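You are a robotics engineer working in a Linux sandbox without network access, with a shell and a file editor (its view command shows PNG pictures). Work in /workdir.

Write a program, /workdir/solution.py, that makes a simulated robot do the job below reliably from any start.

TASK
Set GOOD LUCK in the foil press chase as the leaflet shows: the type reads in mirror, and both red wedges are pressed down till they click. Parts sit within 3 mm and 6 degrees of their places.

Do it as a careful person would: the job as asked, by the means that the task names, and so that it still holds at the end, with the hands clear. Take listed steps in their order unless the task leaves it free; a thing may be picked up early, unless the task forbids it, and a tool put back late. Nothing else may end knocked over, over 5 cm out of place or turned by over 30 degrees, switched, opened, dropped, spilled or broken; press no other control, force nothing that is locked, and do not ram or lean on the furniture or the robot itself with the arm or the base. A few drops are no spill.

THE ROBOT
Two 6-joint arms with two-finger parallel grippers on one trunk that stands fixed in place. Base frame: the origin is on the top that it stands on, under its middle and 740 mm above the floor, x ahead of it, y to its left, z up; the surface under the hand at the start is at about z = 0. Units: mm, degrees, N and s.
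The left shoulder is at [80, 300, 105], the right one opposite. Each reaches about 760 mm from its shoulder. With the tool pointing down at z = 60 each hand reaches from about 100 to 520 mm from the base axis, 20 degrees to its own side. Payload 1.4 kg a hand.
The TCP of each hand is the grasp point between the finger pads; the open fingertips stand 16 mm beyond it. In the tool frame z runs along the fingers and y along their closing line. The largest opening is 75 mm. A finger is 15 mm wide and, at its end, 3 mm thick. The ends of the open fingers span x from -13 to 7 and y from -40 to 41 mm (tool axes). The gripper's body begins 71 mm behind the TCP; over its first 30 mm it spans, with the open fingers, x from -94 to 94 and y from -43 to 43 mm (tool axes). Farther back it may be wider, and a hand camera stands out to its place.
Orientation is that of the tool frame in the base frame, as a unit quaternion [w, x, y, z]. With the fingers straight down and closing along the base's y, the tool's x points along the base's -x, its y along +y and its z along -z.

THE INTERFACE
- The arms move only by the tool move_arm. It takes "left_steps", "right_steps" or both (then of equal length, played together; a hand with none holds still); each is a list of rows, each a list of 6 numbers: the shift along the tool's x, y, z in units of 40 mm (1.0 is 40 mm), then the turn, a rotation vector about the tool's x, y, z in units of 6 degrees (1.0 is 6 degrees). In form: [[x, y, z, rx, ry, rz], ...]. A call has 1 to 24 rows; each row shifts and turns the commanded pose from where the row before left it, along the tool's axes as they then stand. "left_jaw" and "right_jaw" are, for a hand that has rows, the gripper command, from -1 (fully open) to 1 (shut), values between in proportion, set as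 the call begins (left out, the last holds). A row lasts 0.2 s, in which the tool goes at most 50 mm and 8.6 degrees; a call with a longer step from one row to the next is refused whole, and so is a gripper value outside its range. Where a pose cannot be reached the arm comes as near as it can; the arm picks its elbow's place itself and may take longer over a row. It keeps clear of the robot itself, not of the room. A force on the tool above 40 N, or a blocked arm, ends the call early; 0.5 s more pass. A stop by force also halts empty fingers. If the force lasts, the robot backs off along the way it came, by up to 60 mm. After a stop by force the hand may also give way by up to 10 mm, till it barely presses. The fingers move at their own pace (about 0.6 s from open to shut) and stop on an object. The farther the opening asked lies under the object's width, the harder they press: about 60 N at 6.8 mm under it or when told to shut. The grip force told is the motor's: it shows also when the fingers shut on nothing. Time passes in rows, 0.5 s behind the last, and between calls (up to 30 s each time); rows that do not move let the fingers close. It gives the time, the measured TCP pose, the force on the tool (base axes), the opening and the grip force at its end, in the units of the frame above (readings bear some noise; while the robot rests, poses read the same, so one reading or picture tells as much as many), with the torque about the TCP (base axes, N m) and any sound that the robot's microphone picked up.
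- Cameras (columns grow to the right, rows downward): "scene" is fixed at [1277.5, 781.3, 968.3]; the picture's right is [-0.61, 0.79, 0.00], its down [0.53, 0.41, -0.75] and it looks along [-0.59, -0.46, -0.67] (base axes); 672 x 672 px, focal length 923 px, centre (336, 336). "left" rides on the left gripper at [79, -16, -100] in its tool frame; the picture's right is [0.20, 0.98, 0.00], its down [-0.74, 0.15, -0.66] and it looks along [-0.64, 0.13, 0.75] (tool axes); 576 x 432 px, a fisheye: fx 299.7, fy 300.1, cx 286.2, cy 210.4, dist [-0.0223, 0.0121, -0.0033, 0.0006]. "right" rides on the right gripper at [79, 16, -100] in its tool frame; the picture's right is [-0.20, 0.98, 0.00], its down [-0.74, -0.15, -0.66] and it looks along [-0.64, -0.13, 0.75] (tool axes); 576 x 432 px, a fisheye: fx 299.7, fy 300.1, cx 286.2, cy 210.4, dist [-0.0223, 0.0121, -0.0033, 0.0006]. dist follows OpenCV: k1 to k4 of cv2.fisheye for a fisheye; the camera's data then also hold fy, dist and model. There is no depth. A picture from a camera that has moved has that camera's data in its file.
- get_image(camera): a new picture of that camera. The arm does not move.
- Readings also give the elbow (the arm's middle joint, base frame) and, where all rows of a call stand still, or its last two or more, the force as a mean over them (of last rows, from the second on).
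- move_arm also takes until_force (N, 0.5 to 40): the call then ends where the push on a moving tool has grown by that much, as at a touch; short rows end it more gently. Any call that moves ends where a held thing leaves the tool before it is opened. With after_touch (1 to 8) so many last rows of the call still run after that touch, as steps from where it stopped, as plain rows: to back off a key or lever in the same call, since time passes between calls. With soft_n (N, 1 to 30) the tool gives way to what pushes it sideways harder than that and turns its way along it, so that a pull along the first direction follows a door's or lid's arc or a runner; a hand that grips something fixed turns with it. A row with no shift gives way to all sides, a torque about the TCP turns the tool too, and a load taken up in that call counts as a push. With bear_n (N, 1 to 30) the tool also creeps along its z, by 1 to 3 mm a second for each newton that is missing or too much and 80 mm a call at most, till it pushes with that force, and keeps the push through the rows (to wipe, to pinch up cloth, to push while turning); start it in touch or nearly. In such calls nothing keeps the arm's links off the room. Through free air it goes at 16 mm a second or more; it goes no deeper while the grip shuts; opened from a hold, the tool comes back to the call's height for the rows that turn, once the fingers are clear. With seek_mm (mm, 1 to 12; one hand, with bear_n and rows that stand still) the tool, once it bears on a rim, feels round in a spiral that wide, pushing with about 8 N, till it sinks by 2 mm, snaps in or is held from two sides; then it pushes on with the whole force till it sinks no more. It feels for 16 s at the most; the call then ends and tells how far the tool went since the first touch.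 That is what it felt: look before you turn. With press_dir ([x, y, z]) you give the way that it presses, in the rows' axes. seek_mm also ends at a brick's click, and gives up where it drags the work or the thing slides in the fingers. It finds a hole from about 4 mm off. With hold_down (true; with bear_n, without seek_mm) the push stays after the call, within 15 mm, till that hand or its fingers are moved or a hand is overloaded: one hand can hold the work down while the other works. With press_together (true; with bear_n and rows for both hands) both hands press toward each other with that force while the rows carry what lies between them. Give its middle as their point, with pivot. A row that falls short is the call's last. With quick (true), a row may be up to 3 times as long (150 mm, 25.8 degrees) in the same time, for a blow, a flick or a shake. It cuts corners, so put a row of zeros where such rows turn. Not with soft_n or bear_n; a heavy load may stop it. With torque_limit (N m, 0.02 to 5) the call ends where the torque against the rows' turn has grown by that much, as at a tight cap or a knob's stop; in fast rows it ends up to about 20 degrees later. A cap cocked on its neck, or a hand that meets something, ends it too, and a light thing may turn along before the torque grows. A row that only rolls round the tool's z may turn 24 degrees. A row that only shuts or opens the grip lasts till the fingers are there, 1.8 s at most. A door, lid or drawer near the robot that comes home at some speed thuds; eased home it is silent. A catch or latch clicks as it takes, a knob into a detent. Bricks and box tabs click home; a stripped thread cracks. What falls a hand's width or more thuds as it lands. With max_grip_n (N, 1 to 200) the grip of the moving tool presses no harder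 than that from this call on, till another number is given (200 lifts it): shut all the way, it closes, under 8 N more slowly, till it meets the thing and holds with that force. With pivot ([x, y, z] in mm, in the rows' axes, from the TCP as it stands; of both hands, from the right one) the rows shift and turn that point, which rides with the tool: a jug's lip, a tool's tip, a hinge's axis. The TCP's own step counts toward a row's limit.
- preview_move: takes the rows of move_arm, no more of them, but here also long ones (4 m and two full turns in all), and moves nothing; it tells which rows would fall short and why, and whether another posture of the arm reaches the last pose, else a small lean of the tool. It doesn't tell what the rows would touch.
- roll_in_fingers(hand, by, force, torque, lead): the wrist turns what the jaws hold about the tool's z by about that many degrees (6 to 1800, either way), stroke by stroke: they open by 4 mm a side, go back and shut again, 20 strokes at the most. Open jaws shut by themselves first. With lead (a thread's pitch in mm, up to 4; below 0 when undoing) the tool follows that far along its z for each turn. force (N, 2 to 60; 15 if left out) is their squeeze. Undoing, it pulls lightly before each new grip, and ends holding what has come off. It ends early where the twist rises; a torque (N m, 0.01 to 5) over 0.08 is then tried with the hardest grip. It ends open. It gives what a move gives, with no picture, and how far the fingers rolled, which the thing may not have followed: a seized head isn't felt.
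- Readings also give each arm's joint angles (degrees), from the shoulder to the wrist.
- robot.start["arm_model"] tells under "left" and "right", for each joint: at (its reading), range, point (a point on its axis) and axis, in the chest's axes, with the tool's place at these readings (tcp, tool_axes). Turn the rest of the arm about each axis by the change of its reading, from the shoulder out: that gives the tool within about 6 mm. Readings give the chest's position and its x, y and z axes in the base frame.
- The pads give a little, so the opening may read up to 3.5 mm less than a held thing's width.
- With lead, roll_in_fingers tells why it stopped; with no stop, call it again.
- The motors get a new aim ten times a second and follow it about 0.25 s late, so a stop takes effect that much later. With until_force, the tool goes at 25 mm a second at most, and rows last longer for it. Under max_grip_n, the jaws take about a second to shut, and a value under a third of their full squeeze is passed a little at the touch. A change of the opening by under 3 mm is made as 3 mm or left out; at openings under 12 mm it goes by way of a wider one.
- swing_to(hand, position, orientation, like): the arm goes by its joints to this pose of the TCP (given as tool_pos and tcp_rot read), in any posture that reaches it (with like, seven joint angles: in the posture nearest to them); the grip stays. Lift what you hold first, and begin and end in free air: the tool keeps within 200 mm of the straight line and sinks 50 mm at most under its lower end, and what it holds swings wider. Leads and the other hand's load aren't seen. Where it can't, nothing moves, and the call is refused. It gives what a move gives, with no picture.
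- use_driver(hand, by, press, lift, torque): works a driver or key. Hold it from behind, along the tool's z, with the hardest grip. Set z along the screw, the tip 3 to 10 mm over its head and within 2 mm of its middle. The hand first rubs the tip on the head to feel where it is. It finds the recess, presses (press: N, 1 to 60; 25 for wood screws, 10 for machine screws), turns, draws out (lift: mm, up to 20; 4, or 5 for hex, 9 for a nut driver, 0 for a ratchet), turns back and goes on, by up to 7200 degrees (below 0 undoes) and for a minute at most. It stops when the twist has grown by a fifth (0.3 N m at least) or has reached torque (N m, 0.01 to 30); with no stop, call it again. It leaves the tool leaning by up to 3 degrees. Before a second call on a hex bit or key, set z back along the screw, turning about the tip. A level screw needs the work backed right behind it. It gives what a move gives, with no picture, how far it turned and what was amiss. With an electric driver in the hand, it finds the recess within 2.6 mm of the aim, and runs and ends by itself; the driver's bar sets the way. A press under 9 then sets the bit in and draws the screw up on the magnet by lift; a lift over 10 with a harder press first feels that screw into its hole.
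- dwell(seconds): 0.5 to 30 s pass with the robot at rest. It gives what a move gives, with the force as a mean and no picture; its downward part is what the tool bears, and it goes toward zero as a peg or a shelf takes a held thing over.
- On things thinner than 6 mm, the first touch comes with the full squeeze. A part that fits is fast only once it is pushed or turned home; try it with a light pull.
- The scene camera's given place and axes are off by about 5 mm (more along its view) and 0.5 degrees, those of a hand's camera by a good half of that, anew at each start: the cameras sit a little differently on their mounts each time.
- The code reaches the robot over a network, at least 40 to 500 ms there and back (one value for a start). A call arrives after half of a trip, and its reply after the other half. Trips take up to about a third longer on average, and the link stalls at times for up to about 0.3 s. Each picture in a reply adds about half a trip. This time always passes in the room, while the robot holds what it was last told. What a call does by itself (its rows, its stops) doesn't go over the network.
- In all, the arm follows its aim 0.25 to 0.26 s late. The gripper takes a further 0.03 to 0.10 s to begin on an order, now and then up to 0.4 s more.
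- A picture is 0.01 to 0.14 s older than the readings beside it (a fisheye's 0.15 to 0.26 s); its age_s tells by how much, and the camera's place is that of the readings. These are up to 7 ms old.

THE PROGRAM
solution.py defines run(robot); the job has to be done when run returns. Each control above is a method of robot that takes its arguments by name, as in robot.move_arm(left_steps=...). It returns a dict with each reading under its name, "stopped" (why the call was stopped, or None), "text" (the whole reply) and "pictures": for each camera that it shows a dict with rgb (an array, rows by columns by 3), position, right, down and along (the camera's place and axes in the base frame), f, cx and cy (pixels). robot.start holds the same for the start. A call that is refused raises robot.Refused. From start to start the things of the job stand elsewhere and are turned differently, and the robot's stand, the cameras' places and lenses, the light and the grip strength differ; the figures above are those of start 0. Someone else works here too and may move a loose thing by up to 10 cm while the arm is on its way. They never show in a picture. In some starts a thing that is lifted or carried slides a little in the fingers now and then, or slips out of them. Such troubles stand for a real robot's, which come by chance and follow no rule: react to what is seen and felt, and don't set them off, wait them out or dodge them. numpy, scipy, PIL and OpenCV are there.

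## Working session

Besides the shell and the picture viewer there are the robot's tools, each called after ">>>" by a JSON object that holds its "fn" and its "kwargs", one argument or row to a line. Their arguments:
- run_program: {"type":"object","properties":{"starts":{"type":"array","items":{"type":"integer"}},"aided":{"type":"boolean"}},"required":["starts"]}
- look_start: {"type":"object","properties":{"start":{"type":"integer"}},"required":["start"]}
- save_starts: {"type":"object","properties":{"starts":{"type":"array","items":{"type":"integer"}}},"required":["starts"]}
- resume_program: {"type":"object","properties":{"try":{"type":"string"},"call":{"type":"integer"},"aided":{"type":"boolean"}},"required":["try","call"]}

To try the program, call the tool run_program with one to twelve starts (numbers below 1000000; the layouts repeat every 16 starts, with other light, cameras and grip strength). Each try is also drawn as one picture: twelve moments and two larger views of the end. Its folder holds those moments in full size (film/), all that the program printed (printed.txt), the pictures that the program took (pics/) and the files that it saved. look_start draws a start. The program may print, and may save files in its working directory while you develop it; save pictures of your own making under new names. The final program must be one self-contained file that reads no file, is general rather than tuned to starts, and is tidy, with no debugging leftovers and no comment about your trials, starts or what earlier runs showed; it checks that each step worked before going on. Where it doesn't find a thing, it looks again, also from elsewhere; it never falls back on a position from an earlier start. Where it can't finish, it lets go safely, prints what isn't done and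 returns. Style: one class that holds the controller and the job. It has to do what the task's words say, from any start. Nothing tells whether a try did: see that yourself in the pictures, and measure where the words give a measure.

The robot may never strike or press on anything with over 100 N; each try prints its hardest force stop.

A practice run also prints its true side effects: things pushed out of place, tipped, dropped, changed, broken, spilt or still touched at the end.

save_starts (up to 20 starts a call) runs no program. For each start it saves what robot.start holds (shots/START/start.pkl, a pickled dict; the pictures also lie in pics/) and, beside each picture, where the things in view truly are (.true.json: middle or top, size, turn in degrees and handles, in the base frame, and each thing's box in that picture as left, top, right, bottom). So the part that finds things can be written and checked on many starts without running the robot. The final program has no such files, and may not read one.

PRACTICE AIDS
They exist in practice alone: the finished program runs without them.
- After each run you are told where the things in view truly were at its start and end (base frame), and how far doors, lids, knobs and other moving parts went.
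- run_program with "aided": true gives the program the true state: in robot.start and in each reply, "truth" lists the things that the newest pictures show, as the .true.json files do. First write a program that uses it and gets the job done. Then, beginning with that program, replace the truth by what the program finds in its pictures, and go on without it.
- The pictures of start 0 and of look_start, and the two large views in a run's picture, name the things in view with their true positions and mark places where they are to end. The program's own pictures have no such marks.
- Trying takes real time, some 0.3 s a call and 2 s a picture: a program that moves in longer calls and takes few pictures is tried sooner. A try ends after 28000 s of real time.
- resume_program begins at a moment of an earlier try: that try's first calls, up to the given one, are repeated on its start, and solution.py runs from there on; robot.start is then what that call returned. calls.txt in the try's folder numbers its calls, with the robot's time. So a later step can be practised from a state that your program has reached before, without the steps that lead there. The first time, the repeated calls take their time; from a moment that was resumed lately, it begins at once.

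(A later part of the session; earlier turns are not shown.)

```bash
cd /workdir && cat src/b_arm.py src/c_shapes.py
```

```text
# ---------------------------------------------------------------- arms

SIDE = {"left": 1, "right": -1}
OTHER = {"left": "right", "right": "left"}
ROOT = {hand: np.array([60.0, 300 * side, 0]) for hand, side in SIDE.items()}
LOWEST = np.array([-148, -88, 2, -88, 2, -118])
HIGHEST = np.array([173, 118, 175, 88, 178, 118])
STIFFNESS = np.array([80, 80, 80, 10, 10, 10])           # N m to the radian
UPPER_ARM, FOREARM, WRIST, HAND = 264.0, (245.0, 0, 60.0), 74.0, (44.0, 0, 166.25)
DOWN = np.diag([-1.0, 1, -1, 1])
TIP = 15.3                               # the fingertips' distance beyond the TCP
WIDEST = 75.0
MOUNT = {"left": twist([78.8, -16.45, -99.95, -34.3, -27.97, 74.73]),
         "right": twist([78.8, 16.45, -99.95, -29.5, -36.3, 96.82])}


def arm_frames(hand, joints):
    """The frames of the upper arm, the forearm, the wrist and the tool."""
    side = SIDE[hand]
    upper = shift(*ROOT[hand]) @ turn(Z, -side * joints[0]) @ shift(20, 0, 105) @ turn(Y, joints[1])
    fore = upper @ shift(z=UPPER_ARM) @ turn(Y, joints[2] - 90)
    wrist = fore @ shift(*FOREARM) @ turn(Y, joints[3] - 90)
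    tool = wrist @ shift(z=-WRIST) @ turn(X, side * (joints[4] - 90)) @ turn(Z, side * joints[5]) @ DOWN
    return upper, fore, wrist, tool @ shift(*HAND)


def solve(hand, poses):
    """The joint angles for one pose or many, whatever their limits; too far off, the elbow overstretches."""
    side, axes = SIDE[hand], poses[..., :3, :3] * [-1, 1, -1]
    x, y, z = np.moveaxis(poses[..., :3, 3] - poses[..., :3, :3] @ HAND - ROOT[hand] - 105 * Z, -1, 0)
    swing = np.arctan2(y, x)
    cos, sin = np.cos(swing)[..., None], np.sin(swing)[..., None]
    outward, sideways = cos * axes[..., 0, :] + sin * axes[..., 1, :], cos * axes[..., 1, :] - sin * axes[..., 0, :]
    pitch = np.arctan2(outward[..., 2], axes[..., 2, 2])
    out, up = np.hypot(x, y) - 20 + WRIST * np.sin(pitch), z + WRIST * np.cos(pitch)
    fore = np.linalg.norm(FOREARM)
    stretch = (out ** 2 + up ** 2 - UPPER_ARM ** 2 - fore ** 2) / (2 * UPPER_ARM * fore)
    bend = np.arccos(stretch.clip(-1, 1)) - 4.5 * (stretch - 1).clip(0)
    shoulder = np.arctan2(out, up) - np.arctan2(fore * np.sin(bend), UPPER_ARM + fore * np.cos(bend))
    elbow = bend + np.arctan2(FOREARM[2], FOREARM[0])
    return np.degrees(np.stack([-side * swing, shoulder, elbow, pitch - shoulder - elbow + np.pi,
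                                np.pi / 2 - side * np.arcsin(sideways[..., 2].clip(-1, 1)),
                                side * np.arctan2(sideways[..., 0], sideways[..., 1])], -1))


def leeway(joints):
    """How far the joints are from their limits, the stretched elbow among them."""
    room = np.minimum(joints - LOWEST, HIGHEST - joints).min(-1)
    return np.minimum(room, (joints[..., 2] - 14) / 2)


def pushing(hand, joints, force):
    """The joint angles to aim at so that the soft arm, held at these, pushes with this force."""
    levers = slopes(lambda at: carry(arm_frames(hand, at)[3], TIP * Z), joints)[1]
    aim = joints + np.degrees(np.degrees(force @ levers) / 1000 / STIFFNESS)
    while force.any() and leeway(aim) < min(1, leeway(joints) - 0.1):
        aim = joints + 0.8 * (aim - joints)
    return aim


def is_cramped(hand, joints):
    """Whether the hand is near its own shoulder, the trunk or the other arm."""
    x, y, _ = arm_frames(hand, joints)[3][:3, 3]
    return joints[2] > 120 or np.hypot(x, y) < 240 or SIDE[hand] * y < -130


def rows_between(poses):
    """The robot's rows that lead from each pose to the next."""
    return [(untwist(invert(a) @ b) / [40, 40, 40, 6, 6, 6]).tolist() for a, b in zip(poses, poses[1:])]


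# What the readings leave out, and its likely size: the joints' offsets, their play, the base's
# shift and tilt, and the give of four joints under the arm's weight.
ERROR_MEANS = np.r_[[0] * 18, 0.2, 0.1, 1.6, -0.7]
ERROR_SIZES = np.r_[1, 1, 1, 2.5, 2.5, 3, [0.12] * 6, 20, 20, 20, 0.8, 0.8, 0.3, 0.4, 0.4, 0.7, 0.5]
PLAY, BASE, GIVE = slice(6, 12), slice(12, 18), slice(18, 22)


def joint_errors(joints, errors):
    slants = np.stack([joints[..., 1], joints[..., 1:3].sum(-1), joints[..., 1:4].sum(-1), joints[..., 4] - 90], -1)
    give = np.zeros(joints.shape)
    give[..., 1:5] = errors[GIVE] * np.sin(np.radians(slants))
    return errors[:6] + errors[PLAY] + give


def base_error(hand, errors):
    return about(ROOT[hand], twist(errors[BASE]))


def true_frames(hand, joints, errors):
    return base_error(hand, errors) @ np.array(arm_frames(hand, joints + joint_errors(joints, errors)))


def joints_to_read(hand, poses, errors):
    """What the joints have to read for the tool to be truly at the poses."""
    joints = solve(hand, invert(base_error(hand, errors)) @ poses)
    return joints - joint_errors(joints - errors[:6], errors)


# Balls (x, y, z, radius) that cover the upper arm, the forearm, the wrist and the gripper's body.
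LINK_BALLS = ([(0, 0, z, 44) for z in (80, 160, 220)],
              [(0, 0, 0, 50), (20, 0, 45, 50)] + [(x, 0, 60, 42) for x in (75, 120, 165, 205)],
              [(0, 0, 0, 48), (40, 0, -35, 42), (0, 0, -74, 46), (55, 0, -74, 45)],
              [(x, y, -71, 16) for x in (-90, -68, -46, -24, -3) for y in (-32, 0, 32)]
              + [(-44, 0, -100, 38), (-44, 0, -130, 38)])
# A finger's rim: tool x and z, and how far its inner and outer faces lie behind the pad.
FINGER_RIM = np.array([(6, -45, 2, 22), (6, -26, 1.5, 14), (6, -11.6, 1.1, 7.6), (6, -3, 0.7, 6.2), (6, 6, 0.4, 4.6),
                       (6, TIP, 0, 2.9), (-0.8, TIP, 0, 2.9), (-7.5, TIP, 0, 2.9), (-12, 9.5, 0.2, 3.9),
                       (-16.5, 3.5, 0.5, 5), (-22, -3, 0.7, 6.2), (-31, -11.6, 1.1, 7.6), (-41, -21, 1.5, 12),
                       (-51, -28, 1.7, 15), (-62, -35, 2, 18), (-81, -44, 2, 22), (-95, -50, 2, 22)])


def hand_balls(hand, opening):
    """Balls that cover the gripper with its fingers and its camera, in the tool's frame."""
    side = SIDE[hand]
    camera = [(30, -6 * side, -88, 14), (58, -11 * side, -98, 14), (88, -28 * side, -108, 15), (88, -8 * side, -108, 15)]
    fingers = [(x, way * (opening / 2 + y), z, 0) for x, z, *faces in FINGER_RIM for y in faces for way in (1, -1)]
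    return np.array(LINK_BALLS[3] + camera + fingers, float)


def carry_balls(pose, balls):
    balls = np.asarray(balls, float)
    return np.c_[carry(pose, balls[:, :3]), balls[:, 3]]


def arm_balls(frames, tool_balls):
    return np.concatenate([carry_balls(*link) for link in zip(frames, LINK_BALLS[:3] + (tool_balls,))])


def aimed(hand, swing, reach, height, roll=0, lean=0, outward=0):
    """A tool pose by its bearing and distance from the arm's foot; the bearing counts towards the middle."""
    return (shift(*ROOT[hand]) @ turn(Z, -SIDE[hand] * swing) @ shift(reach, 0, height) @ turn(Y, -outward)
            @ turn(Z, roll) @ turn(Y, lean) @ DOWN)


def above(poses, height):
    """The poses lifted; a tool that leans far also draws back a little."""
    lifted, back = poses.copy(), -poses[..., :3, 2] * [1, 1, 0]
    lifted[..., :3, 3] += height * (Z + back * (4 * np.linalg.norm(back, axis=-1, keepdims=True) - 1.5).clip(0, 0.9))
    return lifted


def clearance(balls, room):
    """How far balls stay outside the margins of the solids and the other arm in a room."""
    depths = (room.planes[..., :3] @ balls[:, :3].T + room.planes[..., 3:]).max(1) - balls[:, 3]
    apart = np.linalg.norm(balls[:, None, :3] - room.balls[:, :3], axis=-1) - balls[:, 3:] - room.balls[:, 3]
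    return min(depths.min(), apart.min())



# ---------------------------------------------------------------- shapes

# Colour channels; an edge is brighter in its channel on its left.
LIGHT = np.array([1, 1, 1]) / 3
WARM = np.array([0.7, 0, -0.7])
RED = np.array([0.7, -0.7, 0])
NONE = np.zeros(3)
ANY = np.full(3, 9.0)                    # stands for a step of any colour
GOLD = np.array([1, 0, -0.6])

RIM, FLOOR = 16.0, 6.0                   # heights of the chase's top and of its pocket's floor
OUTER, POCKET, NOTCH = (82.5, 54.0), (58.3, 35.0), (64.7, 9.2)       # half sizes
ROW = 22.0                               # a row's distance from the chase's middle
DEPTH = 25.0                             # of every part, across its row
BRASS, BODY, FACE = 20.6, 21.8, 23.0     # heights of a type block's brass, of its shoulder and of its letter
STROKE = 3.6


def arc(x, y, half_width, half_height, start, end):
    angles = np.radians(np.linspace(start, end, int(abs(end - start) / 15) + 1))
    return list(np.c_[x + half_width * np.cos(angles), y + half_height * np.sin(angles)])


# Each type block's width, and the middle lines of its mirrored letter.
TYPE = {
    "G": (21.7, [arc(0, 0, 7.35, 6.95, 132, -180), [(-9, -0.6), (-0.7, -0.6)]]),
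    "O": (22.6, [arc(0, 0, 7.55, 7, 0, 360)]),
    "D": (20.6, [[(8.8, 7)] + arc(0.4, 0, 7, 7, 90, 270) + [(8.8, -7)], [(7, 8.8), (7, -8.8)]]),
    "L": (19.5, [[(6.1, 8.8), (6.1, -8.8)], [(7.9, -7), (-7.7, -7)]]),
    "U": (22.6, [[(-7.8, 8.8)] + arc(0, -0.85, 7.8, 6.15, 180, 360) + [(7.8, 8.8)]]),
    "C": (21.4, [arc(-0.9, 0, 7.25, 6.95, 136, -136)]),
    "K": (23.8, [[(8.5, 8.8), (8.5, -8.8)], [(8.5, -3), (-7.3, 8.7)], [(2.1, 0.9), (-7.3, -8.7)]]),
    "E": (19.7, [[(6.5, 8.8), (6.5, -8.8)], [(8.3, 7), (-8.1, 7)], [(8.3, 0), (-6.5, 0)], [(8.3, -7), (-8.1, -7)]]),
    "T": (21.7, [[(-8.75, 7), (8.75, 7)], [(0, 8.8), (0, -8.8)]]),
}


def edge(start, end, left, right, outline=NONE, crease=NONE, spacing=2.5, margin=1.2, most=99):
    """Samples of an edge. Each row: point, direction, the normals of the faces to its left and
    right, and the channel in which it shows with one of them in sight and with both."""
    start, end = np.array(start, float), np.array(end, float)
    length = np.linalg.norm(end - start)
    count = int(np.clip(round((length - 2 * margin) / spacing), 1, most))
    way = (end - start) / length
    spots = margin + (np.arange(count) + 0.5) / count * (length - 2 * margin)
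    return [(start + spot * way, way, left, right, outline, crease) for spot in spots]


def ring(corners):
    return zip(corners, list(corners[1:]) + [corners[0]])


def rectangle(left, right, near, far, z):
    return [(left, near, z), (right, near, z), (right, far, z), (left, far, z)]


def decal(corners, channel):
    return [row for start, end in ring(corners) for row in edge(start, end, Z, Z, crease=channel)]


def solid(corners):
    """A convex body: its corners, and the planes that bound it."""
    corners = np.array(corners, float)
    return Record(corners=corners, planes=np.unique(ConvexHull(corners).equations.round(6), axis=0))


def box(left, right, near, far, bottom, top):
    return solid(rectangle(left, right, near, far, bottom) + rectangle(left, right, near, far, top))


def part_shape(kind, levels, outline, crease=NONE, extra=(), spacing=2.5):
    """A convex part from its level sections (width, depth, height), the lowest first."""
    rings = np.array([rectangle(-width / 2, width / 2, -depth / 2, depth / 2, z) for width, depth, z in levels])
    sides = unit(np.cross(np.roll(rings[1:], -1, 1) - rings[1:], rings[1:] - rings[:-1]))
    faces, rows = [[-Z] * 4, *sides, [Z] * 4], list(extra)
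    for i, k in product(range(len(rings)), range(4)):
        lines = [(rings[i, k], rings[i, (k + 1) % 4], faces[i + 1][k], faces[i][k])]
        lines += [(rings[i - 1, k], rings[i, k], faces[i][k - 1], faces[i][k])] * (i > 0)
        for line in lines:
            rows += edge(*line, outline, crease, spacing, most=16)
    corners = rings.reshape(-1, 3)
    size = np.ptp(corners, axis=0)
    return Record(edges=np.array(rows, float), toppled=np.array(rows, float), solids=[solid(corners)], size=size,
                  middle=size[2] / 2 * Z, kind=kind)


def block(width, depth, height):
    return [(width, depth, 0), (width, depth, height)]


def stroke_distance(points, strokes):
    """How far points lie from the middle lines of a letter; the lines end square."""
    nearest = np.full(len(points), np.inf)
    for stroke in strokes:
        for start, end in zip(np.array(stroke[:-1]), np.array(stroke[1:])):
            way, length = unit(end - start), np.linalg.norm(end - start)
            along = (points - start) @ way
            across = np.abs((points - start) @ [-way[1], way[0]])
            nearest = np.minimum(nearest, np.where(np.abs(along - length / 2) < length / 2 + 0.3, across, np.inf))
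    return nearest


def letter_edges(strokes):
    rows = []
    for stroke in strokes:
        line = [np.r_[point, FACE] for point in stroke]
        for run in (line, line[::-1]):
            for start, end in zip(run, run[1:]):
                out = np.cross(unit(end - start), Z) * STROKE / 2
                rows += edge(start + out, end + out, Z, Z, crease=LIGHT, spacing=2, margin=0)
            rows += edge(end + out, end - out, Z, Z, crease=LIGHT)
    rows = np.array(rows, float)
    beside = rows[:, 0] + 0.8 * np.cross(rows[:, 1], Z)
    return rows[stroke_distance(beside[:, :2], strokes) > STROKE / 2 + 0.4]


def type_shape(width, strokes):
    """A type block. Toppled, it shows the bright brass that lies under its dark shoulder."""
    shape = part_shape("type", block(width, DEPTH + 0.3, BODY), WARM, extra=letter_edges(strokes))
    shape.toppled = part_shape("type", block(width, DEPTH, BRASS), WARM, ANY, letter_edges(strokes)).edges
    return shape


def chase_shape():
    (ox, oy), (px, py), (nx, ny) = OUTER, POCKET, NOTCH
    half = [(px, -py), (px, -ny), (nx, -ny), (nx, ny), (px, ny), (px, py)]
    pocket = [(x, y, RIM) for x, y in half + [(-x, -y) for x, y in half]][::-1]
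    rows = decal(rectangle(-35, 35, -50, -38.8, RIM + 0.2), LIGHT)
    for y in (ROW, -ROW):
        rows += decal([(-73.9, y - 6.1, RIM + 0.2), (-62.8, y, RIM + 0.2), (-73.9, y + 6.1, RIM + 0.2)], RED)
    for corners, outline in ((rectangle(-ox, ox, -oy, oy, RIM), RED), (pocket, LIGHT)):
        for start, end in ring(np.array(corners)):
            rows += edge(start, end, Z, np.cross(unit(end - start), Z), outline, LIGHT, spacing=3)
    solids = [box(-ox, ox, -oy, oy, 0, FLOOR - 2)]
    for side in (1, -1):
        solids += [box(-ox, ox, side * py, side * oy, 0, RIM), box(side * nx, side * ox, -oy, oy, 0, RIM),
                   box(side * px, side * ox, ny, oy, 0, RIM), box(side * px, side * ox, -ny, -oy, 0, RIM),
                   box(side * ox, side * 106, -12, 12, 0, 7)]
    pairs = [((x, y * (oy - 9), RIM), (x, y * (oy + 16), 8), 8 * RED) for x in range(-72, 73, 24) for y in (1, -1)]
    pairs += [((x * (ox - 10), y, RIM), (x * (ox + 16), y, 8), 8 * RED) for y in (-44, -26, 26, 44) for x in (1, -1)]
    pairs += [((x, -44.5, RIM), (x, 44.5, RIM), 2.5 * LIGHT) for x in range(-27, 28, 9)]
    return Record(edges=np.array(rows, float), solids=solids, middle=RIM * Z, kind="chase", pairs=np.array(pairs),
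                  grain=(9, 10))


def leaflet_shape():
    """The stand with the leaflet; its frame lies in the middle of the front edge, y to the back."""
    face = turn(X, 60)
    sheet = carry(face, rectangle(-210, 210, 0, 301.5, 0))
    panels = [carry(face, np.c_[corners, np.zeros(4)]) for corners in (
        [(72, 29), (180, 29), (180, 100), (72, 100)], [(-85.5, 48), (20.5, 28.5), (35, 93.5), (-71, 112)],
        [(-191, 187), (-121, 175), (-111.5, 218), (-181, 230)])]
    rows = [row for corners, channel in [(sheet, LIGHT)] + [(panel, -LIGHT) for panel in panels]
            for start, end in ring(corners)
            for row in edge(start, end, face[:3, 2], face[:3, 2], crease=channel, spacing=12, margin=6)]
    pairs = [(carry(face, (x, 18, 0)), (x, -22, 0), 8 * RED) for x in range(-190, 191, 38)]
    for panel in panels:
        middle = panel.mean(0)
        for out in [(start + end) / 2 - middle for start, end in ring(panel)]:
            pairs += [(middle + out + 14 * unit(out), middle + out - 12 * unit(out), 2.5 * LIGHT)]
    return Record(edges=np.array(rows, float), solids=[solid(np.r_[sheet, rectangle(-210, 210, 0, 195, 0)[2:]])],
                  middle=sheet.mean(0) / 2, kind="leaflet", pairs=np.array(pairs), grain=(12, 5))


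# A finger's outline in its own camera: tool x, distance from the pad, tool z.
FINGER = np.array([(6.1, 21.46, -45), (6.07, 7.54, -11.62), (6.02, 2.81, 15.26), (6.02, -0.1, 15.26),
                   (-7.55, -0.1, 15.26), (-49.9, 2.02, -35)])


def fingers_shape(opening):
    rows, solids = [], []
    for side in (1, -1):
        place = lambda points: (np.array(points, float) + [0, opening / 2, 0]) * [1, side, 1]
        line = place(FINGER)[::side]
        for start, end in zip(line, line[1:]):
            rows += edge(start, end, X, X, crease=-LIGHT, margin=min(3, np.linalg.norm(end - start) / 8))
        solids.append(solid(place(list(FINGER[1:5]) + [(6, 1.2, -11.6), (-31, 1.2, -11.6), (-31, 7.5, -11.6),
                                                       (-7.5, 2.8, TIP)])))
        solids.append(solid(place([FINGER[1], (6, 1.2, -11.6), (-31, 1.2, -11.6), (-31, 7.5, -11.6)]
                                  + [(x, y, z) for x, z in ((7, -46), (7, -60), (-70, -46), (-70, -60))
                                     for y in (2, 23)])))
    solids.append(box(-105, 9, -48, 48, -110, -54))
    return Record(edges=np.array(rows, float), solids=solids, middle=TIP * Z, kind="fingers")


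CHASE, LEAFLET = chase_shape(), leaflet_shape()
LABEL = [box(-35, 35, -50, -38.8, RIM - 0.1, RIM + 0.2)]
POLE = [box(-46, 46, -46, 46, 0, 95), box(-160, 28, -28, 28, 0, 600)]
PLATES = [box(24, 96, 199 * side, 401 * side, 0, 4) for side in SIDE.values()]
TURRETS = [solid([carry(shift(*root + 3 * X) @ turn(Z, angle), (46, 19, z)) for angle in range(0, 360, 45) for z in (0, 140)])
           for root in ROOT.values()]
SHAPES = {name: type_shape(*TYPE[name]) for name in TYPE}
SHAPES["block"] = part_shape("type", block(22, DEPTH, BODY), WARM)
SHAPES["spacer"] = part_shape("spacer", block(12, DEPTH, 19), ANY, ANY, spacing=2)
SHAPES["spacer"].edges[:, 0] = (SHAPES["spacer"].edges[:, 0] - 9.5 * Z) * [0.98, 0.99, 0.935] + 9.5 * Z    # bevelled
SHAPES["bar"] = part_shape("bar", block(129, 18, 10), RED - LIGHT, spacing=1.5)
SHAPES["wedge"] = part_shape("wedge", [(9.5, 23.2, 0), (13.9, DEPTH, 7), (13.9, DEPTH, 20.4)], RED, ANY)


def letter_pattern(strokes):
    across, down = np.meshgrid(np.arange(-13, 14) * GRAIN, np.arange(-14, 15) * GRAIN)
    ink = (STROKE / 2 - stroke_distance(np.c_[across.ravel(), down.ravel()], strokes)) / GRAIN + 0.5
    return cv2.GaussianBlur(np.float32(ink.clip(0, 1).reshape(across.shape)), (0, 0), 0.7)


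GRAIN = 0.8                              # mm to a pixel of the letters' patterns
PATTERNS = {name: letter_pattern(strokes) for name, (_, strokes) in TYPE.items()}
# The ways in which a part can lie; the first is upright.
FACES = [np.eye(4), turn(Y, 90), turn(Y, -90), turn(X, 90), turn(X, -90), turn(X, 180)]


def lying(shape, face, place):
    """The pose of a thing that lies on the bench on this face, at this x, y and heading."""
    if shape.kind in ("chase", "leaflet"):
        return shift(*place[:2]) @ turn(Z, place[2])
    height = np.abs(FACES[face][2, :3]) @ shape.size / 2
    return shift(*place[:2], height) @ turn(Z, place[2]) @ FACES[face] @ shift(*-shape.middle)


def is_upright(pose):
    return pose[2, 2] > 0.75


def tipped(shape, pose, axis, angle):
    """A part's pose turned about a level axis, so that it stands on its lowest edge."""
    pose = about(carry(pose, shape.middle), turn(axis, angle)) @ pose
    return shift(z=-carry(pose, shape.solids[0].corners)[:, 2].min()) @ pose


def distance(points, others):
    """How far points keep from solids, each group given with its pose; below zero, they are in one."""
    return min((carry(invert(pose), points) @ body.planes[:, :3].T + body.planes[:, 3]).max(1).min()
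               for pose, solids in others for body in solids)


def place_of(shape, pose):
    """The face, and the x, y and heading, that come nearest to a pose."""
    face = int(np.argmax([pose[2, :3] @ turned[2, :3] for turned in FACES]))
    spot = pose[:3, 3] if shape.kind in ("chase", "leaflet") else carry(pose, shape.middle)
    return face, np.r_[spot[:2], heading((pose @ FACES[face].T)[:, 0])]


def is_level(shape, pose):
    """Whether a part at this pose lies flat on one of its faces."""
    return gap(pose, lying(shape, *place_of(shape, pose)))[1] < 8


PAD = TIP - 4                            # where the pads bear, along the tool's z
PAD_POINTS = np.array([(x, 0, z) for x in np.linspace(-7, 5.5, 6) for z in TIP - np.linspace(0.5, 9.5, 6)])
LIFT = 38.0                              # the height from which the hand comes down on a part
GAPE, RELEASE = 14.0, 7.0                # how much wider than a part the fingers open, on the bench and in the chase
DRAG = 70.0                              # how far a part is drawn over the bench in one stroke
PRESS = 33                               # the force, in N, at which pressing on a wedge is given up
TWO_WAY = ("O", "bar", "spacer", "wedge")        # parts that may sit either way round


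def overhang(shape, tools, way):
    """How far the fingers at these poses in a part's frame stand out over its neighbour on one side."""
    rim = np.array([(x, 0, TIP - back) for back in np.arange(0, 25, 0.5) for x in (7, -9 - 0.8 * back)])
    x, _, z = np.moveaxis(rim @ np.swapaxes(tools[..., :3, :3], -1, -2) + tools[..., None, :3, 3], -1, 0)
    return np.where(z < FACE + 0.5, way * x, 0).max(-1) - shape.size[0] / 2


@cache
def list_grasps(name):
    """The ways to hold a part, the best first: the tool's poses in its frame, its width between the
    pads, a cost, and whether the hold serves on each of its faces and for seating it."""
    shape = SHAPES[name]
    holds = []
    for across, axes in enumerate([np.eye(4), turn(Z, 90), turn(X, 90)][:1 if name == "bar" else 3]):
        length, width, height = np.abs(shape.size @ axes[:3, :3])
        alongs = (0, 20, 40, 58) if name == "bar" else (0, 5) if across else (0, 3, 5, 6.3, 7.5)
        ups = (1.3, 3) if name == "bar" else (0, height / 2 - 6, 6 - height / 2, height / 2 - 3, 3 - height / 2)
        ups += (height / 2 - 2,) * (name == "wedge" and not across)
        for along, up, flip, lean in product({way * a for a in alongs for way in (1, -1)}, ups, (0, 180),
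                                             range(-180, 180, 5)):
            pose = shift(along, 0, up) @ turn(Z, flip) @ turn(Y, lean) @ DOWN @ shift(z=-PAD)
            x, _, z = carry(pose, PAD_POINTS).T
            bite = np.mean((np.abs(x) < length / 2) & (np.abs(z) < height / 2))
            if bite > 0.4:
                holds.append((3 * (1 - bite) + 5 * abs(along) / length + across, shift(*shape.middle) @ axes @ pose,
                              width, not across and abs(lean) <= (30 if name == "wedge" else 25) and abs(along) < 30))
    costs, poses, widths, seating = map(np.array, zip(*sorted(holds, key=lambda hold: hold[0])))
    balls, on_face = hand_balls("left", 40), []
    for face in range(len(FACES)):
        tools = lying(shape, face, (0, 0, 0)) @ poses
        lowest = (tools[:, 2, :3] @ balls[:, :3].T + tools[:, 2, 3:] - balls[:, 3]).min(1)
        on_face.append((lowest > 1.55) & (np.abs(tools[:, 2, 1]) < 0.1))
    allowed = {"type": 0, "wedge": -1.0}.get(shape.kind, np.inf)
    seating = [seating & (overhang(shape, poses, way) < allowed) for way in (1, -1)]
    return Record(poses=poses, widths=widths, costs=costs, on_face=np.array(on_face), seating=seating)


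def make_nips(shape, face, draws):
    """Holds with the very fingertips, canted and askew, from rows of seven numbers between -1 and 1.

    Such a hold can draw a part along; its fault tells by how much it misses the part or meets the bench."""
    size = np.abs(FACES[face][:3, :3]) @ shape.size
    across = np.where(size[:2].max() > 30, size[1] > 30, draws[:, 0] > 0).astype(int)
    length, width = size[across], size[1 - across]
    skews, cant, lean = (draws[:, 4:] * [35, 35, 55]).T
    poses = euler("ZXY", np.c_[180 * (draws[:, 1] > 0), cant, lean]) @ DOWN @ shift(z=-PAD)
    poses[:, 0, 3] += draws[:, 2] * (length / 2 + 3)
    poses[:, 2, 3] += (draws[:, 3] + 1) * size[2] / 2
    pads = (PAD_POINTS @ poses[:, :3, :3].transpose(0, 2, 1) + poses[:, None, :3, 3]
            + np.multiply.outer((0.5, -0.5), width[:, None] * poses[:, :3, 1])[:, :, None])
    inside = np.minimum(length[:, None] / 2 - np.abs(pads[..., 0]), size[2] - pads[..., 2])
    bite = np.sort(inside)[..., -4].min(0)
    balls = hand_balls("left", size[:2].min() + GAPE)
    lowest = (poses[:, 2, :3] @ balls[:, :3].T + poses[:, 2, 3:] - balls[:, 3]).min(1)
    return Record(poses=invert(lying(shape, face, (0, 0, 0))) @ euler("Z", 90 * across[:, None]) @ poses,
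                  widths=width, skews=skews, faults=(2 - bite).clip(0) + (1.5 - lowest).clip(0),
                  costs=(skews / 25) ** 2 + (cant / 15) ** 2 + (lean / 40) ** 2 - bite.clip(0, 6) / 2)


def skewed(tools, angles):
    """Tool poses turned about the upright through their pads."""
    turned = euler("Z", np.asarray(angles)[..., None]) @ tools
    turned[..., :3, 3] = (tools @ [0, 0, PAD, 1])[..., :3] - PAD * turned[..., :3, 2]
    return turned


def cheapest_chain(costs, goals, fits):
    """The cheapest way from row 0 to a goal row, by turns along a row and a column: (row, column) pairs that fit."""
    rows, columns = np.nonzero(np.isfinite(costs))
    graph = csr_matrix((costs[rows, columns], (rows, len(costs) + columns)), (sum(costs.shape),) * 2)
    for _ in range(400):
        before = dijkstra(graph, False, list(goals), True, limit=1000, min_only=True)[1]
        chain = [0]
        while before[chain[-1]] >= 0:
            chain.append(before[chain[-1]])
        links = [(min(pair), max(pair) - len(costs)) for pair in zip(chain, chain[1:])]
        faults = [link for link in links if not fits(*link)]
        if not faults:
            return links
        for row, column in faults:
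            graph[row, len(costs) + column] = 2000
    return []


PARKED = (-12, 225, 150)
BENCH = np.array([(x, y, 12) for x in range(30, 860, 25) for y in range(-575, 576, 25)
                  if np.hypot(x - 60, abs(y) - 300) < 780], float)
ROLLS = (-90, -45, 0, 45, 90)
STANDS = [*product(range(-30, 91, 15), (220, 300, 380, 460), (90, 130), ROLLS, (-20, 0, 25)),
          *product(range(-30, 61, 15), (540, 610), (140,), ROLLS, (0,), (30, 45))]


def seats():
    """The parts in the leaflet's order, each with its place in the chase."""
    places = [("bar", shift(z=FLOOR))] + [("spacer", shift(POCKET[0] - 6, y, FLOOR)) for y in (ROW, -ROW)]
    for word, y in (("GOOD", ROW), ("LUCK", -ROW)):
        end = POCKET[0] - 12
        for name in word:
            places.append((name, shift(end - TYPE[name][0] / 2, y, FLOOR)))
            end -= TYPE[name][0] + 0.3
    return places + [("wedge", shift(7.3 - POCKET[0], y, FLOOR)) for y in (ROW, -ROW)]


SEATS = seats()
NAMES = [name for name, _ in SEATS]
```

```bash
cd /workdir && cat src/d_vision.py src/d_vision2.py
```

```text
# ---------------------------------------------------------------- pictures


def make_view(picture):
    """A picture with its lens, and the camera's pose as it was read."""
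    pose = shift(*picture["position"])
    pose[:3, :3] = Rotation.from_matrix(np.c_[picture["right"], picture["down"], picture["along"]]).as_matrix()
    view = Record(image=picture["rgb"].astype(np.float32), pose=pose, bend=picture.get("dist"), blockers=[],
                  focal=np.array([picture["f"], picture.get("fy", picture["f"])]),
                  centre=np.array([picture["cx"], picture["cy"]]) - 0.5)
    view.clear = np.zeros(view.image.shape[:2], np.uint8)
    view.clear[2:-2, 2:-2] = 1
    if view.bend is not None:
        rows, columns = np.indices(view.clear.shape)
        view.clear[np.hypot(columns - view.centre[0], rows - view.centre[1]) > 1.02 * view.focal[0]] = 0
    return view


def project(view, points):
    """The pixels of points that are given in the camera's frame."""
    if view.bend is None:
        return points[..., :2] / np.maximum(points[..., 2:], 1) * view.focal + view.centre
    radius = np.hypot(points[..., 0], points[..., 1]) + 1e-9
    angle = np.arctan2(radius, points[..., 2])
    bent = angle * np.polyval(np.r_[view.bend[::-1], 1], np.minimum(angle, 1.5) ** 2)
    return points[..., :2] * (bent / radius)[..., None] * view.focal + view.centre


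def sight_lines(view, pixels):
    """The directions, in the camera's frame, in which pixels look."""
    flat = (np.asarray(pixels, float) - view.centre) / view.focal
    if view.bend is None:
        return unit(np.concatenate([flat, np.ones_like(flat[..., :1])], -1))
    bent = angle = np.linalg.norm(flat, axis=-1, keepdims=True)
    for _ in range(4):
        angle = bent / np.polyval(np.r_[view.bend[::-1], 1], angle ** 2)
    return np.concatenate([unit(flat) * np.sin(angle), np.cos(angle)], -1)


def pixels_of(view, pose, points):
    return project(view, carry(invert(view.pose) @ pose, points))


def ground_point(view, pixel, height):
    way = view.pose[:3, :3] @ sight_lines(view, pixel)
    return view.pose[:3, 3] + way * (height - view.pose[2, 3]) / min(way[2], -1e-3)


def sample(image, pixels, mode=cv2.INTER_CUBIC):
    grid = pixels.reshape(len(pixels), -1, 2).astype(np.float32)
    return cv2.remap(image, grid, None, mode).reshape(pixels.shape[:-1] + image.shape[2:])


def silhouette(view, pose, solids, grow=0):
    """The mask of the pixels that solids cover."""
    mask = np.zeros(view.clear.shape, np.uint8)
    shares = np.linspace(0, 1, 7)[:, None, None, None]
    for body in solids:
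        points = (shares * body.corners[:, None] + (1 - shares) * body.corners).reshape(-1, 3)
        points = carry(invert(view.pose) @ pose, points)
        pixels = project(view, points[points[:, 2] > 1]).clip(-3000, 3000)
        if len(pixels) > 2:
            cv2.fillConvexPoly(mask, cv2.convexHull(pixels.round().astype(np.int32)), 1)
    return cv2.dilate(mask, np.ones((2 * grow + 1,) * 2, np.uint8))


def is_hidden(eye, points, solids, margin):
    """Whether the lines from the eye to the points pass through solids grown by the margin."""
    hidden = np.zeros(len(points), bool)
    for body in solids:
        room = margin - body.planes[:, 3] - body.planes[:, :3] @ eye
        rate = (points - eye) @ body.planes[:, :3].T + 1e-9
        enter = np.where(rate < 0, room / rate, 0).max(1)
        hidden |= np.maximum(enter, 0) < np.minimum(np.where(rate > 0, room / rate, 1).min(1), 1)
    return hidden


def is_shaded(view, pose, shape, depth=90):
    """Whether a part is close under the camera's own gripper."""
    x, y, z = carry(invert(view.blockers[-1][0]) @ pose, shape.middle)
    return np.bool(view.bend is not None and -90 < x < 25 and abs(y) < 45 and z < depth)


def visible_edges(view, shape, pose, others=()):
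    """The edge samples that the view shows: points, pixels, normals in the picture, channels."""
    rows = shape.edges if is_upright(pose) else getattr(shape, "toppled", shape.edges)
    points, ways, left, right, outline, crease = rows.transpose(1, 0, 2)
    eye = carry(invert(pose), view.pose[:3, 3])
    sight = unit(eye - points)
    on_left, on_right = (left * sight).sum(1), (right * sight).sum(1)
    both = np.minimum(on_left, on_right) > 0.1
    single = on_left * on_right < 0
    channels = crease * both[:, None] + outline * (single * np.sign(on_left))[:, None]
    if shape.kind == "spacer":           # its top is bright unless it mirrors the gripper; its sides barely show
        top = 1.0 * (left @ pose[2, :3] > 0.7) - (right @ pose[2, :3] > 0.7)
        channels = np.where(((top != 0) & (both | ~is_shaded(view, pose, shape)))[:, None], top[:, None] * LIGHT,
                            channels * is_shaded(view, pose, shape))
    shown = channels.any(1)
    if shape.kind == "chase":
        shown &= ~is_hidden(eye, points, shape.solids, -0.05)
    for other_pose, solids in list(others) + ([] if shape.kind == "fingers" else view.blockers):
        back = invert(other_pose)
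        shown &= ~is_hidden(carry(back, view.pose[:3, 3]), carry(back @ pose, points), solids, 0.7)
    pixels = pixels_of(view, pose, points)
    shown &= sample(view.clear, pixels[None], cv2.INTER_NEAREST)[0] > 0
    along = unit(pixels_of(view, pose, points + 0.3 * ways) - pixels)[shown]
    return Record(points=points[shown], pixels=pixels[shown], normals=along[:, ::-1] * [1, -1],
                  channels=channels[shown], either=np.abs(channels[shown, 0]) == ANY[0],
                  share=shown.sum() / max(1, channels.any(1).sum()))


def contrast(edges, across):
    """How well colour steps (edge, ..., colour) across the edges agree with their channels."""
    step = np.einsum("e...c,ec->e...", across, edges.channels.astype(np.float32))
    step[edges.either] = np.sqrt(np.square(across[edges.either]).mean(-1))
    return step


def search(view, shape, poses, radius, others=(), stride=1):
    """Slides each pose's edges over the picture. Returns (score, pose) pairs, the best first."""
    if not hasattr(view, "slope"):
        smooth = cv2.GaussianBlur(view.image, (0, 0), 1.0)
        view.slope = [cv2.Sobel(smooth, -1, *order) / 4 * view.clear[..., None] for order in ((1, 0), (0, 1))]
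    steps = np.arange(-(radius // stride), radius // stride + 1) * stride
    offsets = np.stack(np.meshgrid(steps, steps), -1).reshape(-1, 2)
    found = []
    for pose in poses:
        edges = visible_edges(view, shape, pose, others)
        if len(edges.points) < 8:
            continue
        spots = edges.pixels[:, None] + offsets
        by_x, by_y = (sample(slope, spots, cv2.INTER_LINEAR) for slope in view.slope)
        x, y = edges.normals.T[..., None, None].astype(np.float32)
        step, skew = contrast(edges, by_x * x + by_y * y), contrast(edges, by_x * y - by_y * x) ** 2
        scores = ((step * np.abs(step) - skew * edges.either[:, None]) / (step ** 2 + skew + 25)).sum(0) / (len(step) + 10)
        middle = carry(pose, shape.middle)
        pixel = pixels_of(view, pose, shape.middle) + offsets[scores.argmax()]
        if shape.kind == "fingers" or middle[2] > 14 and shape.kind != "chase" or view.pose[2, 3] < 80:
            eye = view.pose[:3, 3]
            moved = eye + view.pose[:3, :3] @ sight_lines(view, pixel) * np.linalg.norm(middle - eye)
        else:
            moved = ground_point(view, pixel, middle[2])
        found.append((scores.max(), shift(*moved - middle) @ pose))
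    return sorted(found, key=lambda hit: -hit[0])


def find_edges(view, edges, reach):
    """Looks across each edge sample for its step. Returns the offsets and whether there is one."""
    steps = np.arange(-reach - 1, reach + 1.01, 0.5)
    along = edges.normals[:, ::-1] * [-1, 1]
    spots = (edges.pixels[:, None, None] + edges.normals[:, None, None] * steps[:, None, None]
             + along[:, None, None] * np.array([-1.5, -0.5, 0.5, 1.5])[:, None])
    profile = sample(view.image, spots).mean(2)
    rise = contrast(edges, profile[:, 2:] - profile[:, :-2])
    before, here, after = rise[:, :-2], rise[:, 1:-1], rise[:, 2:]
    worth = here * np.exp(-(steps[2:-2] / reach) ** 2) * (here >= np.maximum(before, after))
    best = np.arange(len(rise)), worth.argmax(1)
    fine = (before - after)[best] / (2 * (before - 2 * here + after)[best] - 1e-9)
    offsets = steps[2:-2][best[1]] + 0.5 * fine.clip(-1, 1)
    inside = sample(view.clear, (edges.pixels + edges.normals * offsets[:, None])[None], cv2.INTER_NEAREST)[0] > 0
    return offsets, (worth.max(1) > 3) & inside


def refine(view, shape, pose, spread, prior=None, axes=np.eye(4), others=(), reaches=(4, 3, 2, 2)):
    """Fits a pose to the picture's edges. It may leave the prior by about `spread`: three shifts
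    along the given axes and three turns round them, through the shape's middle."""
    prior = pose if prior is None else prior
    pivot = shift(*carry(prior, shape.middle) - axes[:3, 3]) @ axes
    back = invert(pivot) @ prior
    state = untwist(invert(pivot) @ pose @ invert(back))
    firmness = np.diag(1 / np.square(spread))
    for reach in reaches:
        edges = visible_edges(view, shape, pose, others)
        if len(edges.points) < 8:
            return None
        offsets, seen = find_edges(view, edges, reach)

        def misses(at):
            return ((pixels_of(view, pivot @ twist(at) @ back, edges.points) - edges.pixels)
                    * edges.normals).sum(1) - offsets

        for _ in range(3):
            miss, jacobian = slopes(misses, state)
            weights = seen / (1 + (miss / (reach / 5)) ** 2) / 0.7 ** 2
            normal = jacobian.T @ (jacobian * weights[:, None]) + firmness
            state = state - np.linalg.solve(normal, jacobian.T @ (weights * miss) + firmness @ state)
        pose = pivot @ twist(state) @ back
    agree = seen & (np.abs(misses(state)) < 0.7)
    return Record(pose=pose, change=state, covariance=np.linalg.inv(normal), quality=agree.mean(),
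                  count=agree.sum(), share=edges.share)

def cover_balls(view, balls):
    """Takes what the balls hide out of the view."""
    points = carry(invert(view.pose), balls[:, :3])
    for point, radius in zip(points, balls[:, 3]):
        if point[2] > 0 and np.linalg.norm(point) > radius:
            size = np.linalg.norm(project(view, point + radius * unit(np.cross(point, X))) - project(view, point))
            cv2.circle(view.clear, project(view, point).clip(-3000, 3000).astype(int), int(1.1 * size) + 2, 0, -1)


def tints(view):
    return np.log(cv2.GaussianBlur(view.image, (0, 0), 0.8) + 12)


def find_fixture(view, shape):
    """Looks all over the bench for the chase or the leaflet. Returns the best fit, if it is good."""
    step, yaw_step = shape.grain
    places = np.stack(np.meshgrid(np.arange(120, 760, step), np.arange(-480, 480, step), 0), -1).reshape(-1, 3)
    image, guesses = np.dstack([tints(view), view.clear]).astype(np.float32), []
    for yaw in range(0, 360, yaw_step):
        points = places[:, None] + carry(turn(Z, yaw), shape.pairs[:, :2].reshape(-1, 3))
        colours = sample(image, pixels_of(view, np.eye(4), points), cv2.INTER_NEAREST)
        first, second = colours[:, ::2], colours[:, 1::2]
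        agree = ((first - second)[..., :3] * shape.pairs[:, 2]).sum(-1).clip(-1, 1)
        shown = first[..., 3] * second[..., 3]
        scores = (agree * shown).mean(1) / np.sqrt(shown.mean(1) + 0.05)
        guesses.append((scores.max(), shift(*places[scores.argmax()]) @ turn(Z, yaw)))
    poses = [pose @ turn(Z, share * yaw_step) for _, pose in sorted(guesses, key=lambda guess: -guess[0])[:8]
             for share in (-0.6, -0.4, -0.2, 0, 0.2, 0.4, 0.6)]
    fits = [refine(view, shape, pose, (20, 20, 12, 1, 1, 5), reaches=(6, 4, 3, 2))
            for _, pose in search(view, shape, poses, 20, stride=2)[:4]]
    best = max(filter(None, fits), key=lambda fit: fit.count, default=None)
    return best if best and best.quality > 0.62 and best.count > 45 else None


def in_range(view, points):
    """Whether parts at these points would be near enough, and seen steeply enough, to be told."""
    return np.linalg.norm(points - view.pose[:3, 3], axis=-1) < min(380, 2.3 * (view.pose[2, 3] - 12))


def is_close(view, point):
    """Whether a part at this point is seen so well that it can't be mistaken."""
    return np.linalg.norm(point - view.pose[:3, 3]) < min(290, 1.6 * (view.pose[2, 3] - 12))


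def find_spots(view, covers, chase=None):
    """Patches on the bench, or else on the chase, with the colour of a part, as (kind, point) pairs."""
    step = 2.5
    ground = np.stack(np.meshgrid(*(view.pose[:2, 3:] + np.arange(-380, 380, step)), 12), -1)[:, :, 0]
    pixels = pixels_of(view, np.eye(4), ground)
    clear = view.clear & (silhouette(view, *chase) if chase else 1)
    for pose, solids in view.blockers + covers:
        clear &= 1 - silhouette(view, pose, solids, 3)
    shown = (sample(clear, pixels, cv2.INTER_NEAREST) > 0) & (np.linalg.norm(ground - view.pose[:3, 3], axis=-1) < 460)
    if shown.sum() < 500:
        return []
    tint = sample(tints(view), pixels, cv2.INTER_LINEAR) @ np.c_[RED / 0.7, WARM / 0.7, LIGHT]
    bench = np.median(tint[shown & (tint[..., 0] <= np.percentile(tint[shown, 0], 60))], axis=0)
    tint = np.where(shown[..., None], tint - bench, 0)
    around = (cv2.medianBlur((128 + 100 * tint).clip(0, 255).astype(np.uint8), 35) - 128.0) / 100
    red, warm, light = np.moveaxis(tint - around, -1, 0)
    wedge = red > 0.65
    brass = (warm > 0.5) & (cv2.dilate(wedge.astype(np.uint8), np.ones((5, 5))) == 0)
    grey = (red > (-0.2 if chase else 0.06)) & (cv2.dilate((wedge | brass).astype(np.uint8), np.ones((7, 7))) == 0)
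    spots = []
    for kind, mask, size, fill in (("wedge", wedge, 9, 0.3), ("type", brass, 11, 0.4),
                                   ("spacer", grey & (light > 0.2), 9, 0.2), ("bar", grey & (light < -0.3), 41, 0.09)):
        share = cv2.GaussianBlur(cv2.blur(np.float32(mask & shown), (size, size)), (0, 0), size / 6)
        peaks = (share == cv2.dilate(share, np.ones((size + 2, size + 2)))) & (share > fill)
        for point in ground[peaks & (around[..., 0] < 0.12) & in_range(view, ground)]:
            if all(np.linalg.norm(point - other) > step * size for name, other in spots if name == kind):
                spots.append((kind, point))
    return spots


def match_letters(view, pose, slack):
    """Compares the face of a block at about this pose with every letter: (score, name, pose), the best first."""
    half = np.array(PATTERNS["O"].shape[::-1]) // 2 + round(slack / GRAIN)
    points = np.stack(np.meshgrid(*[np.arange(-n, n + 1) * GRAIN for n in half], FACE), -1)[:, :, 0]
    patch = sample(view.image, pixels_of(view, pose, points), cv2.INTER_LINEAR) @ np.float32(GOLD)
    found = []
    for name, pattern in PATTERNS.items():
        _, score, _, spot = cv2.minMaxLoc(cv2.matchTemplate(patch, pattern, cv2.TM_CCOEFF_NORMED))
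        found.append((score, name, pose @ shift(*(np.array(spot) - round(slack / GRAIN)) * GRAIN)))
    return sorted(found, key=lambda hit: -hit[0])


def pixel_size(view, point):
    return np.linalg.norm(point - view.pose[:3, 3]) / view.focal[0]


def best_fit(view, shape, poses, slack, spread, others, prior=None, tries=3, axes=np.eye(4), least=0.45, test=bool):
    """Searches within `slack` mm of the poses, and fits the most promising ones. None if none fits."""
    radius = int(np.clip(slack / pixel_size(view, carry(poses[0], shape.middle)), 2, 70))
    fits = []
    for _, pose in search(view, shape, poses, radius, others, stride=1 + (radius > 14))[:tries]:
        fit = refine(view, shape, pose, spread, prior, axes, others,
                     reaches=(7, 5, 3, 2, 2) if radius > 30 else (3, 2, 2))
        if fit and test(fit):
            fit.score = max([score for score, _ in search(view, shape, [fit.pose], 0, others)], default=0)
            fit.worth = fit.score + fit.quality
            fits.append(fit)
    fit = max(fits, key=lambda fit: fit.worth, default=None)
    least *= 0.7 if shape.kind == "spacer" and is_shaded(view, poses[0], shape) else 1
    return fit if fit and fit.quality > 0.5 and fit.score > least else None


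def likelier(fit, rival):
    """A fit, unless its rival is plainly better."""
    return rival if rival and (not fit or rival.worth > fit.worth + 0.15) else fit


def reads_as(view, name, pose):
    """Whether the block at this pose bears this letter, this way up."""
    score, best, angle = max((*match_letters(view, pose @ turn(Z, angle), 1.6)[0][:2], angle) for angle in (0, 90, 180, 270))
    return best == name and score > 0.6 and (angle == 0 or name == "O")


def is_blank(view, shape, pose):
    """Whether the top of a block at this pose is plain brass, without a letter."""
    flat = FACES[place_of(shape, pose)[0]]
    spots = np.array([(x, y, 0.5) for x, y in product(np.linspace(-0.3, 0.3, 7), repeat=2)]) @ flat[:3, :3] * shape.size
    light = sample(view.image, pixels_of(view, pose, spots + shape.middle)[None], cv2.INTER_LINEAR)[0] @ LIGHT
    return light.std() < 0.2 * light.mean()


def read_side(view, name, pose, on_bench, others):
    """Looks for its letter on each side of a block that the view shows. Returns the fit that has it there, or None."""
    shape = SHAPES[name]
    poses = [pose @ about(shape.middle, face @ turn(Z, yaw)) for face in FACES for yaw in (0, 90, 180, 270)]
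    hits = [match_letters(view, turned, 3)[0] for turned in poses
            if turned[:3, 2] @ unit(view.pose[:3, 3] - turned[:3, 3]) > 0.3]
    least = max([0.6] + [score - 0.08 for score, _, _ in hits])
    poses, spread = [turned for score, letter, turned in hits if letter == name and score > least], (3,) * 6
    if on_bench:
        poses, spread = [lying(shape, *place_of(shape, turned)) for turned in poses], (3, 3, 0.7, 0.5, 0.5, 3)
    return best_fit(view, shape, poses, 2.5, spread, others, tries=4, least=0.35) if poses else None


def resting_poses(shape, point):
    """The poses in which a part can lie on the bench at a point, but for those that look alike."""
    ways = {"bar": [(0, 180, 3)], "spacer": [(0, 180, 12), (1, 180, 12), (3, 180, 12)],
            "wedge": [(0, 180, 12), (1, 360, 12), (3, 360, 12), (5, 180, 12)],
            "type": [(0, 360, 9), (1, 180, 12), (3, 180, 12), (5, 180, 12)]}[shape.kind]
    return [lying(shape, face, np.r_[point[:2], yaw]) for face, span, step in ways for yaw in range(0, span, step)]


def fit_fallen(view, name, point, others):
    """Fits a part that has fallen at a spot: any way up and, near other things, also on them or tipped against them."""
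    def is_likely(fit):
        points = carry(fit.pose, shape.edges[:, 0])
        if abs(min(distance(points, others), points[:, 2].min())) > 3.5 or fit.share < 0.5:
            return False
        return name not in TYPE or (reads_as(view, name, fit.pose) if is_upright(fit.pose) else is_blank(view, shape, fit.pose))

    shape = SHAPES[name]
    poses, slack = resting_poses(shape, point), 28 if shape.kind == "bar" else 12
    flat = best_fit(view, shape, poses, slack, (10, 10, 1, 0.5, 0.5, 10), others, tries=8, test=is_likely)
    if distance(point[None], others) > shape.size.max() / 2 + 15:
        return flat
    angles = ((-8, -4, 0, 4, 8), (-25, 25)) if shape.kind == "bar" else ((-30, -15, 0, 15, 30, 45), (-30, -15, 15, 30, 45))
    middles = [ground_point(view, pixels_of(view, np.eye(4), point), height) for height in (13, 28)]
    poses = [shift(*middle) @ turn(Z, place[2]) @ turn(axis, angle) @ FACES[face] @ shift(*-shape.middle)
             for face, place in (place_of(shape, pose) for pose in poses)
             for axis, some in zip((Y, X), angles) for angle in some for middle in middles]
    return likelier(flat, best_fit(view, shape, poses, slack, (8, 8, 6, 8, 8, 8), others, tries=16, test=is_likely))


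def recognise(view, kind, point, others):
    """Finds out what lies at a spot on the bench. Returns its name and its fit, or None."""
    spread = (10, 10, 5, 1, 1, 10)
    if kind != "type":
        fit = best_fit(view, SHAPES[kind], resting_poses(SHAPES[kind], point), 28 if kind == "bar" else 12, spread,
                       others, tries=6)
        return fit and (kind, fit)
    hits = sorted((match_letters(view, shift(*point[:2]) @ turn(Z, yaw), 9)[0] for yaw in range(0, 360, 10)),
                  key=lambda hit: -hit[0])
    for name in dict.fromkeys(name for score, name, _ in hits[:6] if score > 0.5):
        pose = next(pose for _, other, pose in hits if other == name)
        poses = [pose @ turn(Z, yaw) for yaw in (range(0, 180, 6) if name == "O" else range(-12, 13, 6))]
        fit = best_fit(view, SHAPES[name], poses, 2.5, spread, others, tries=6 if name == "O" else 2)
        if fit and reads_as(view, name, fit.pose):
            return name, fit
    return None
```

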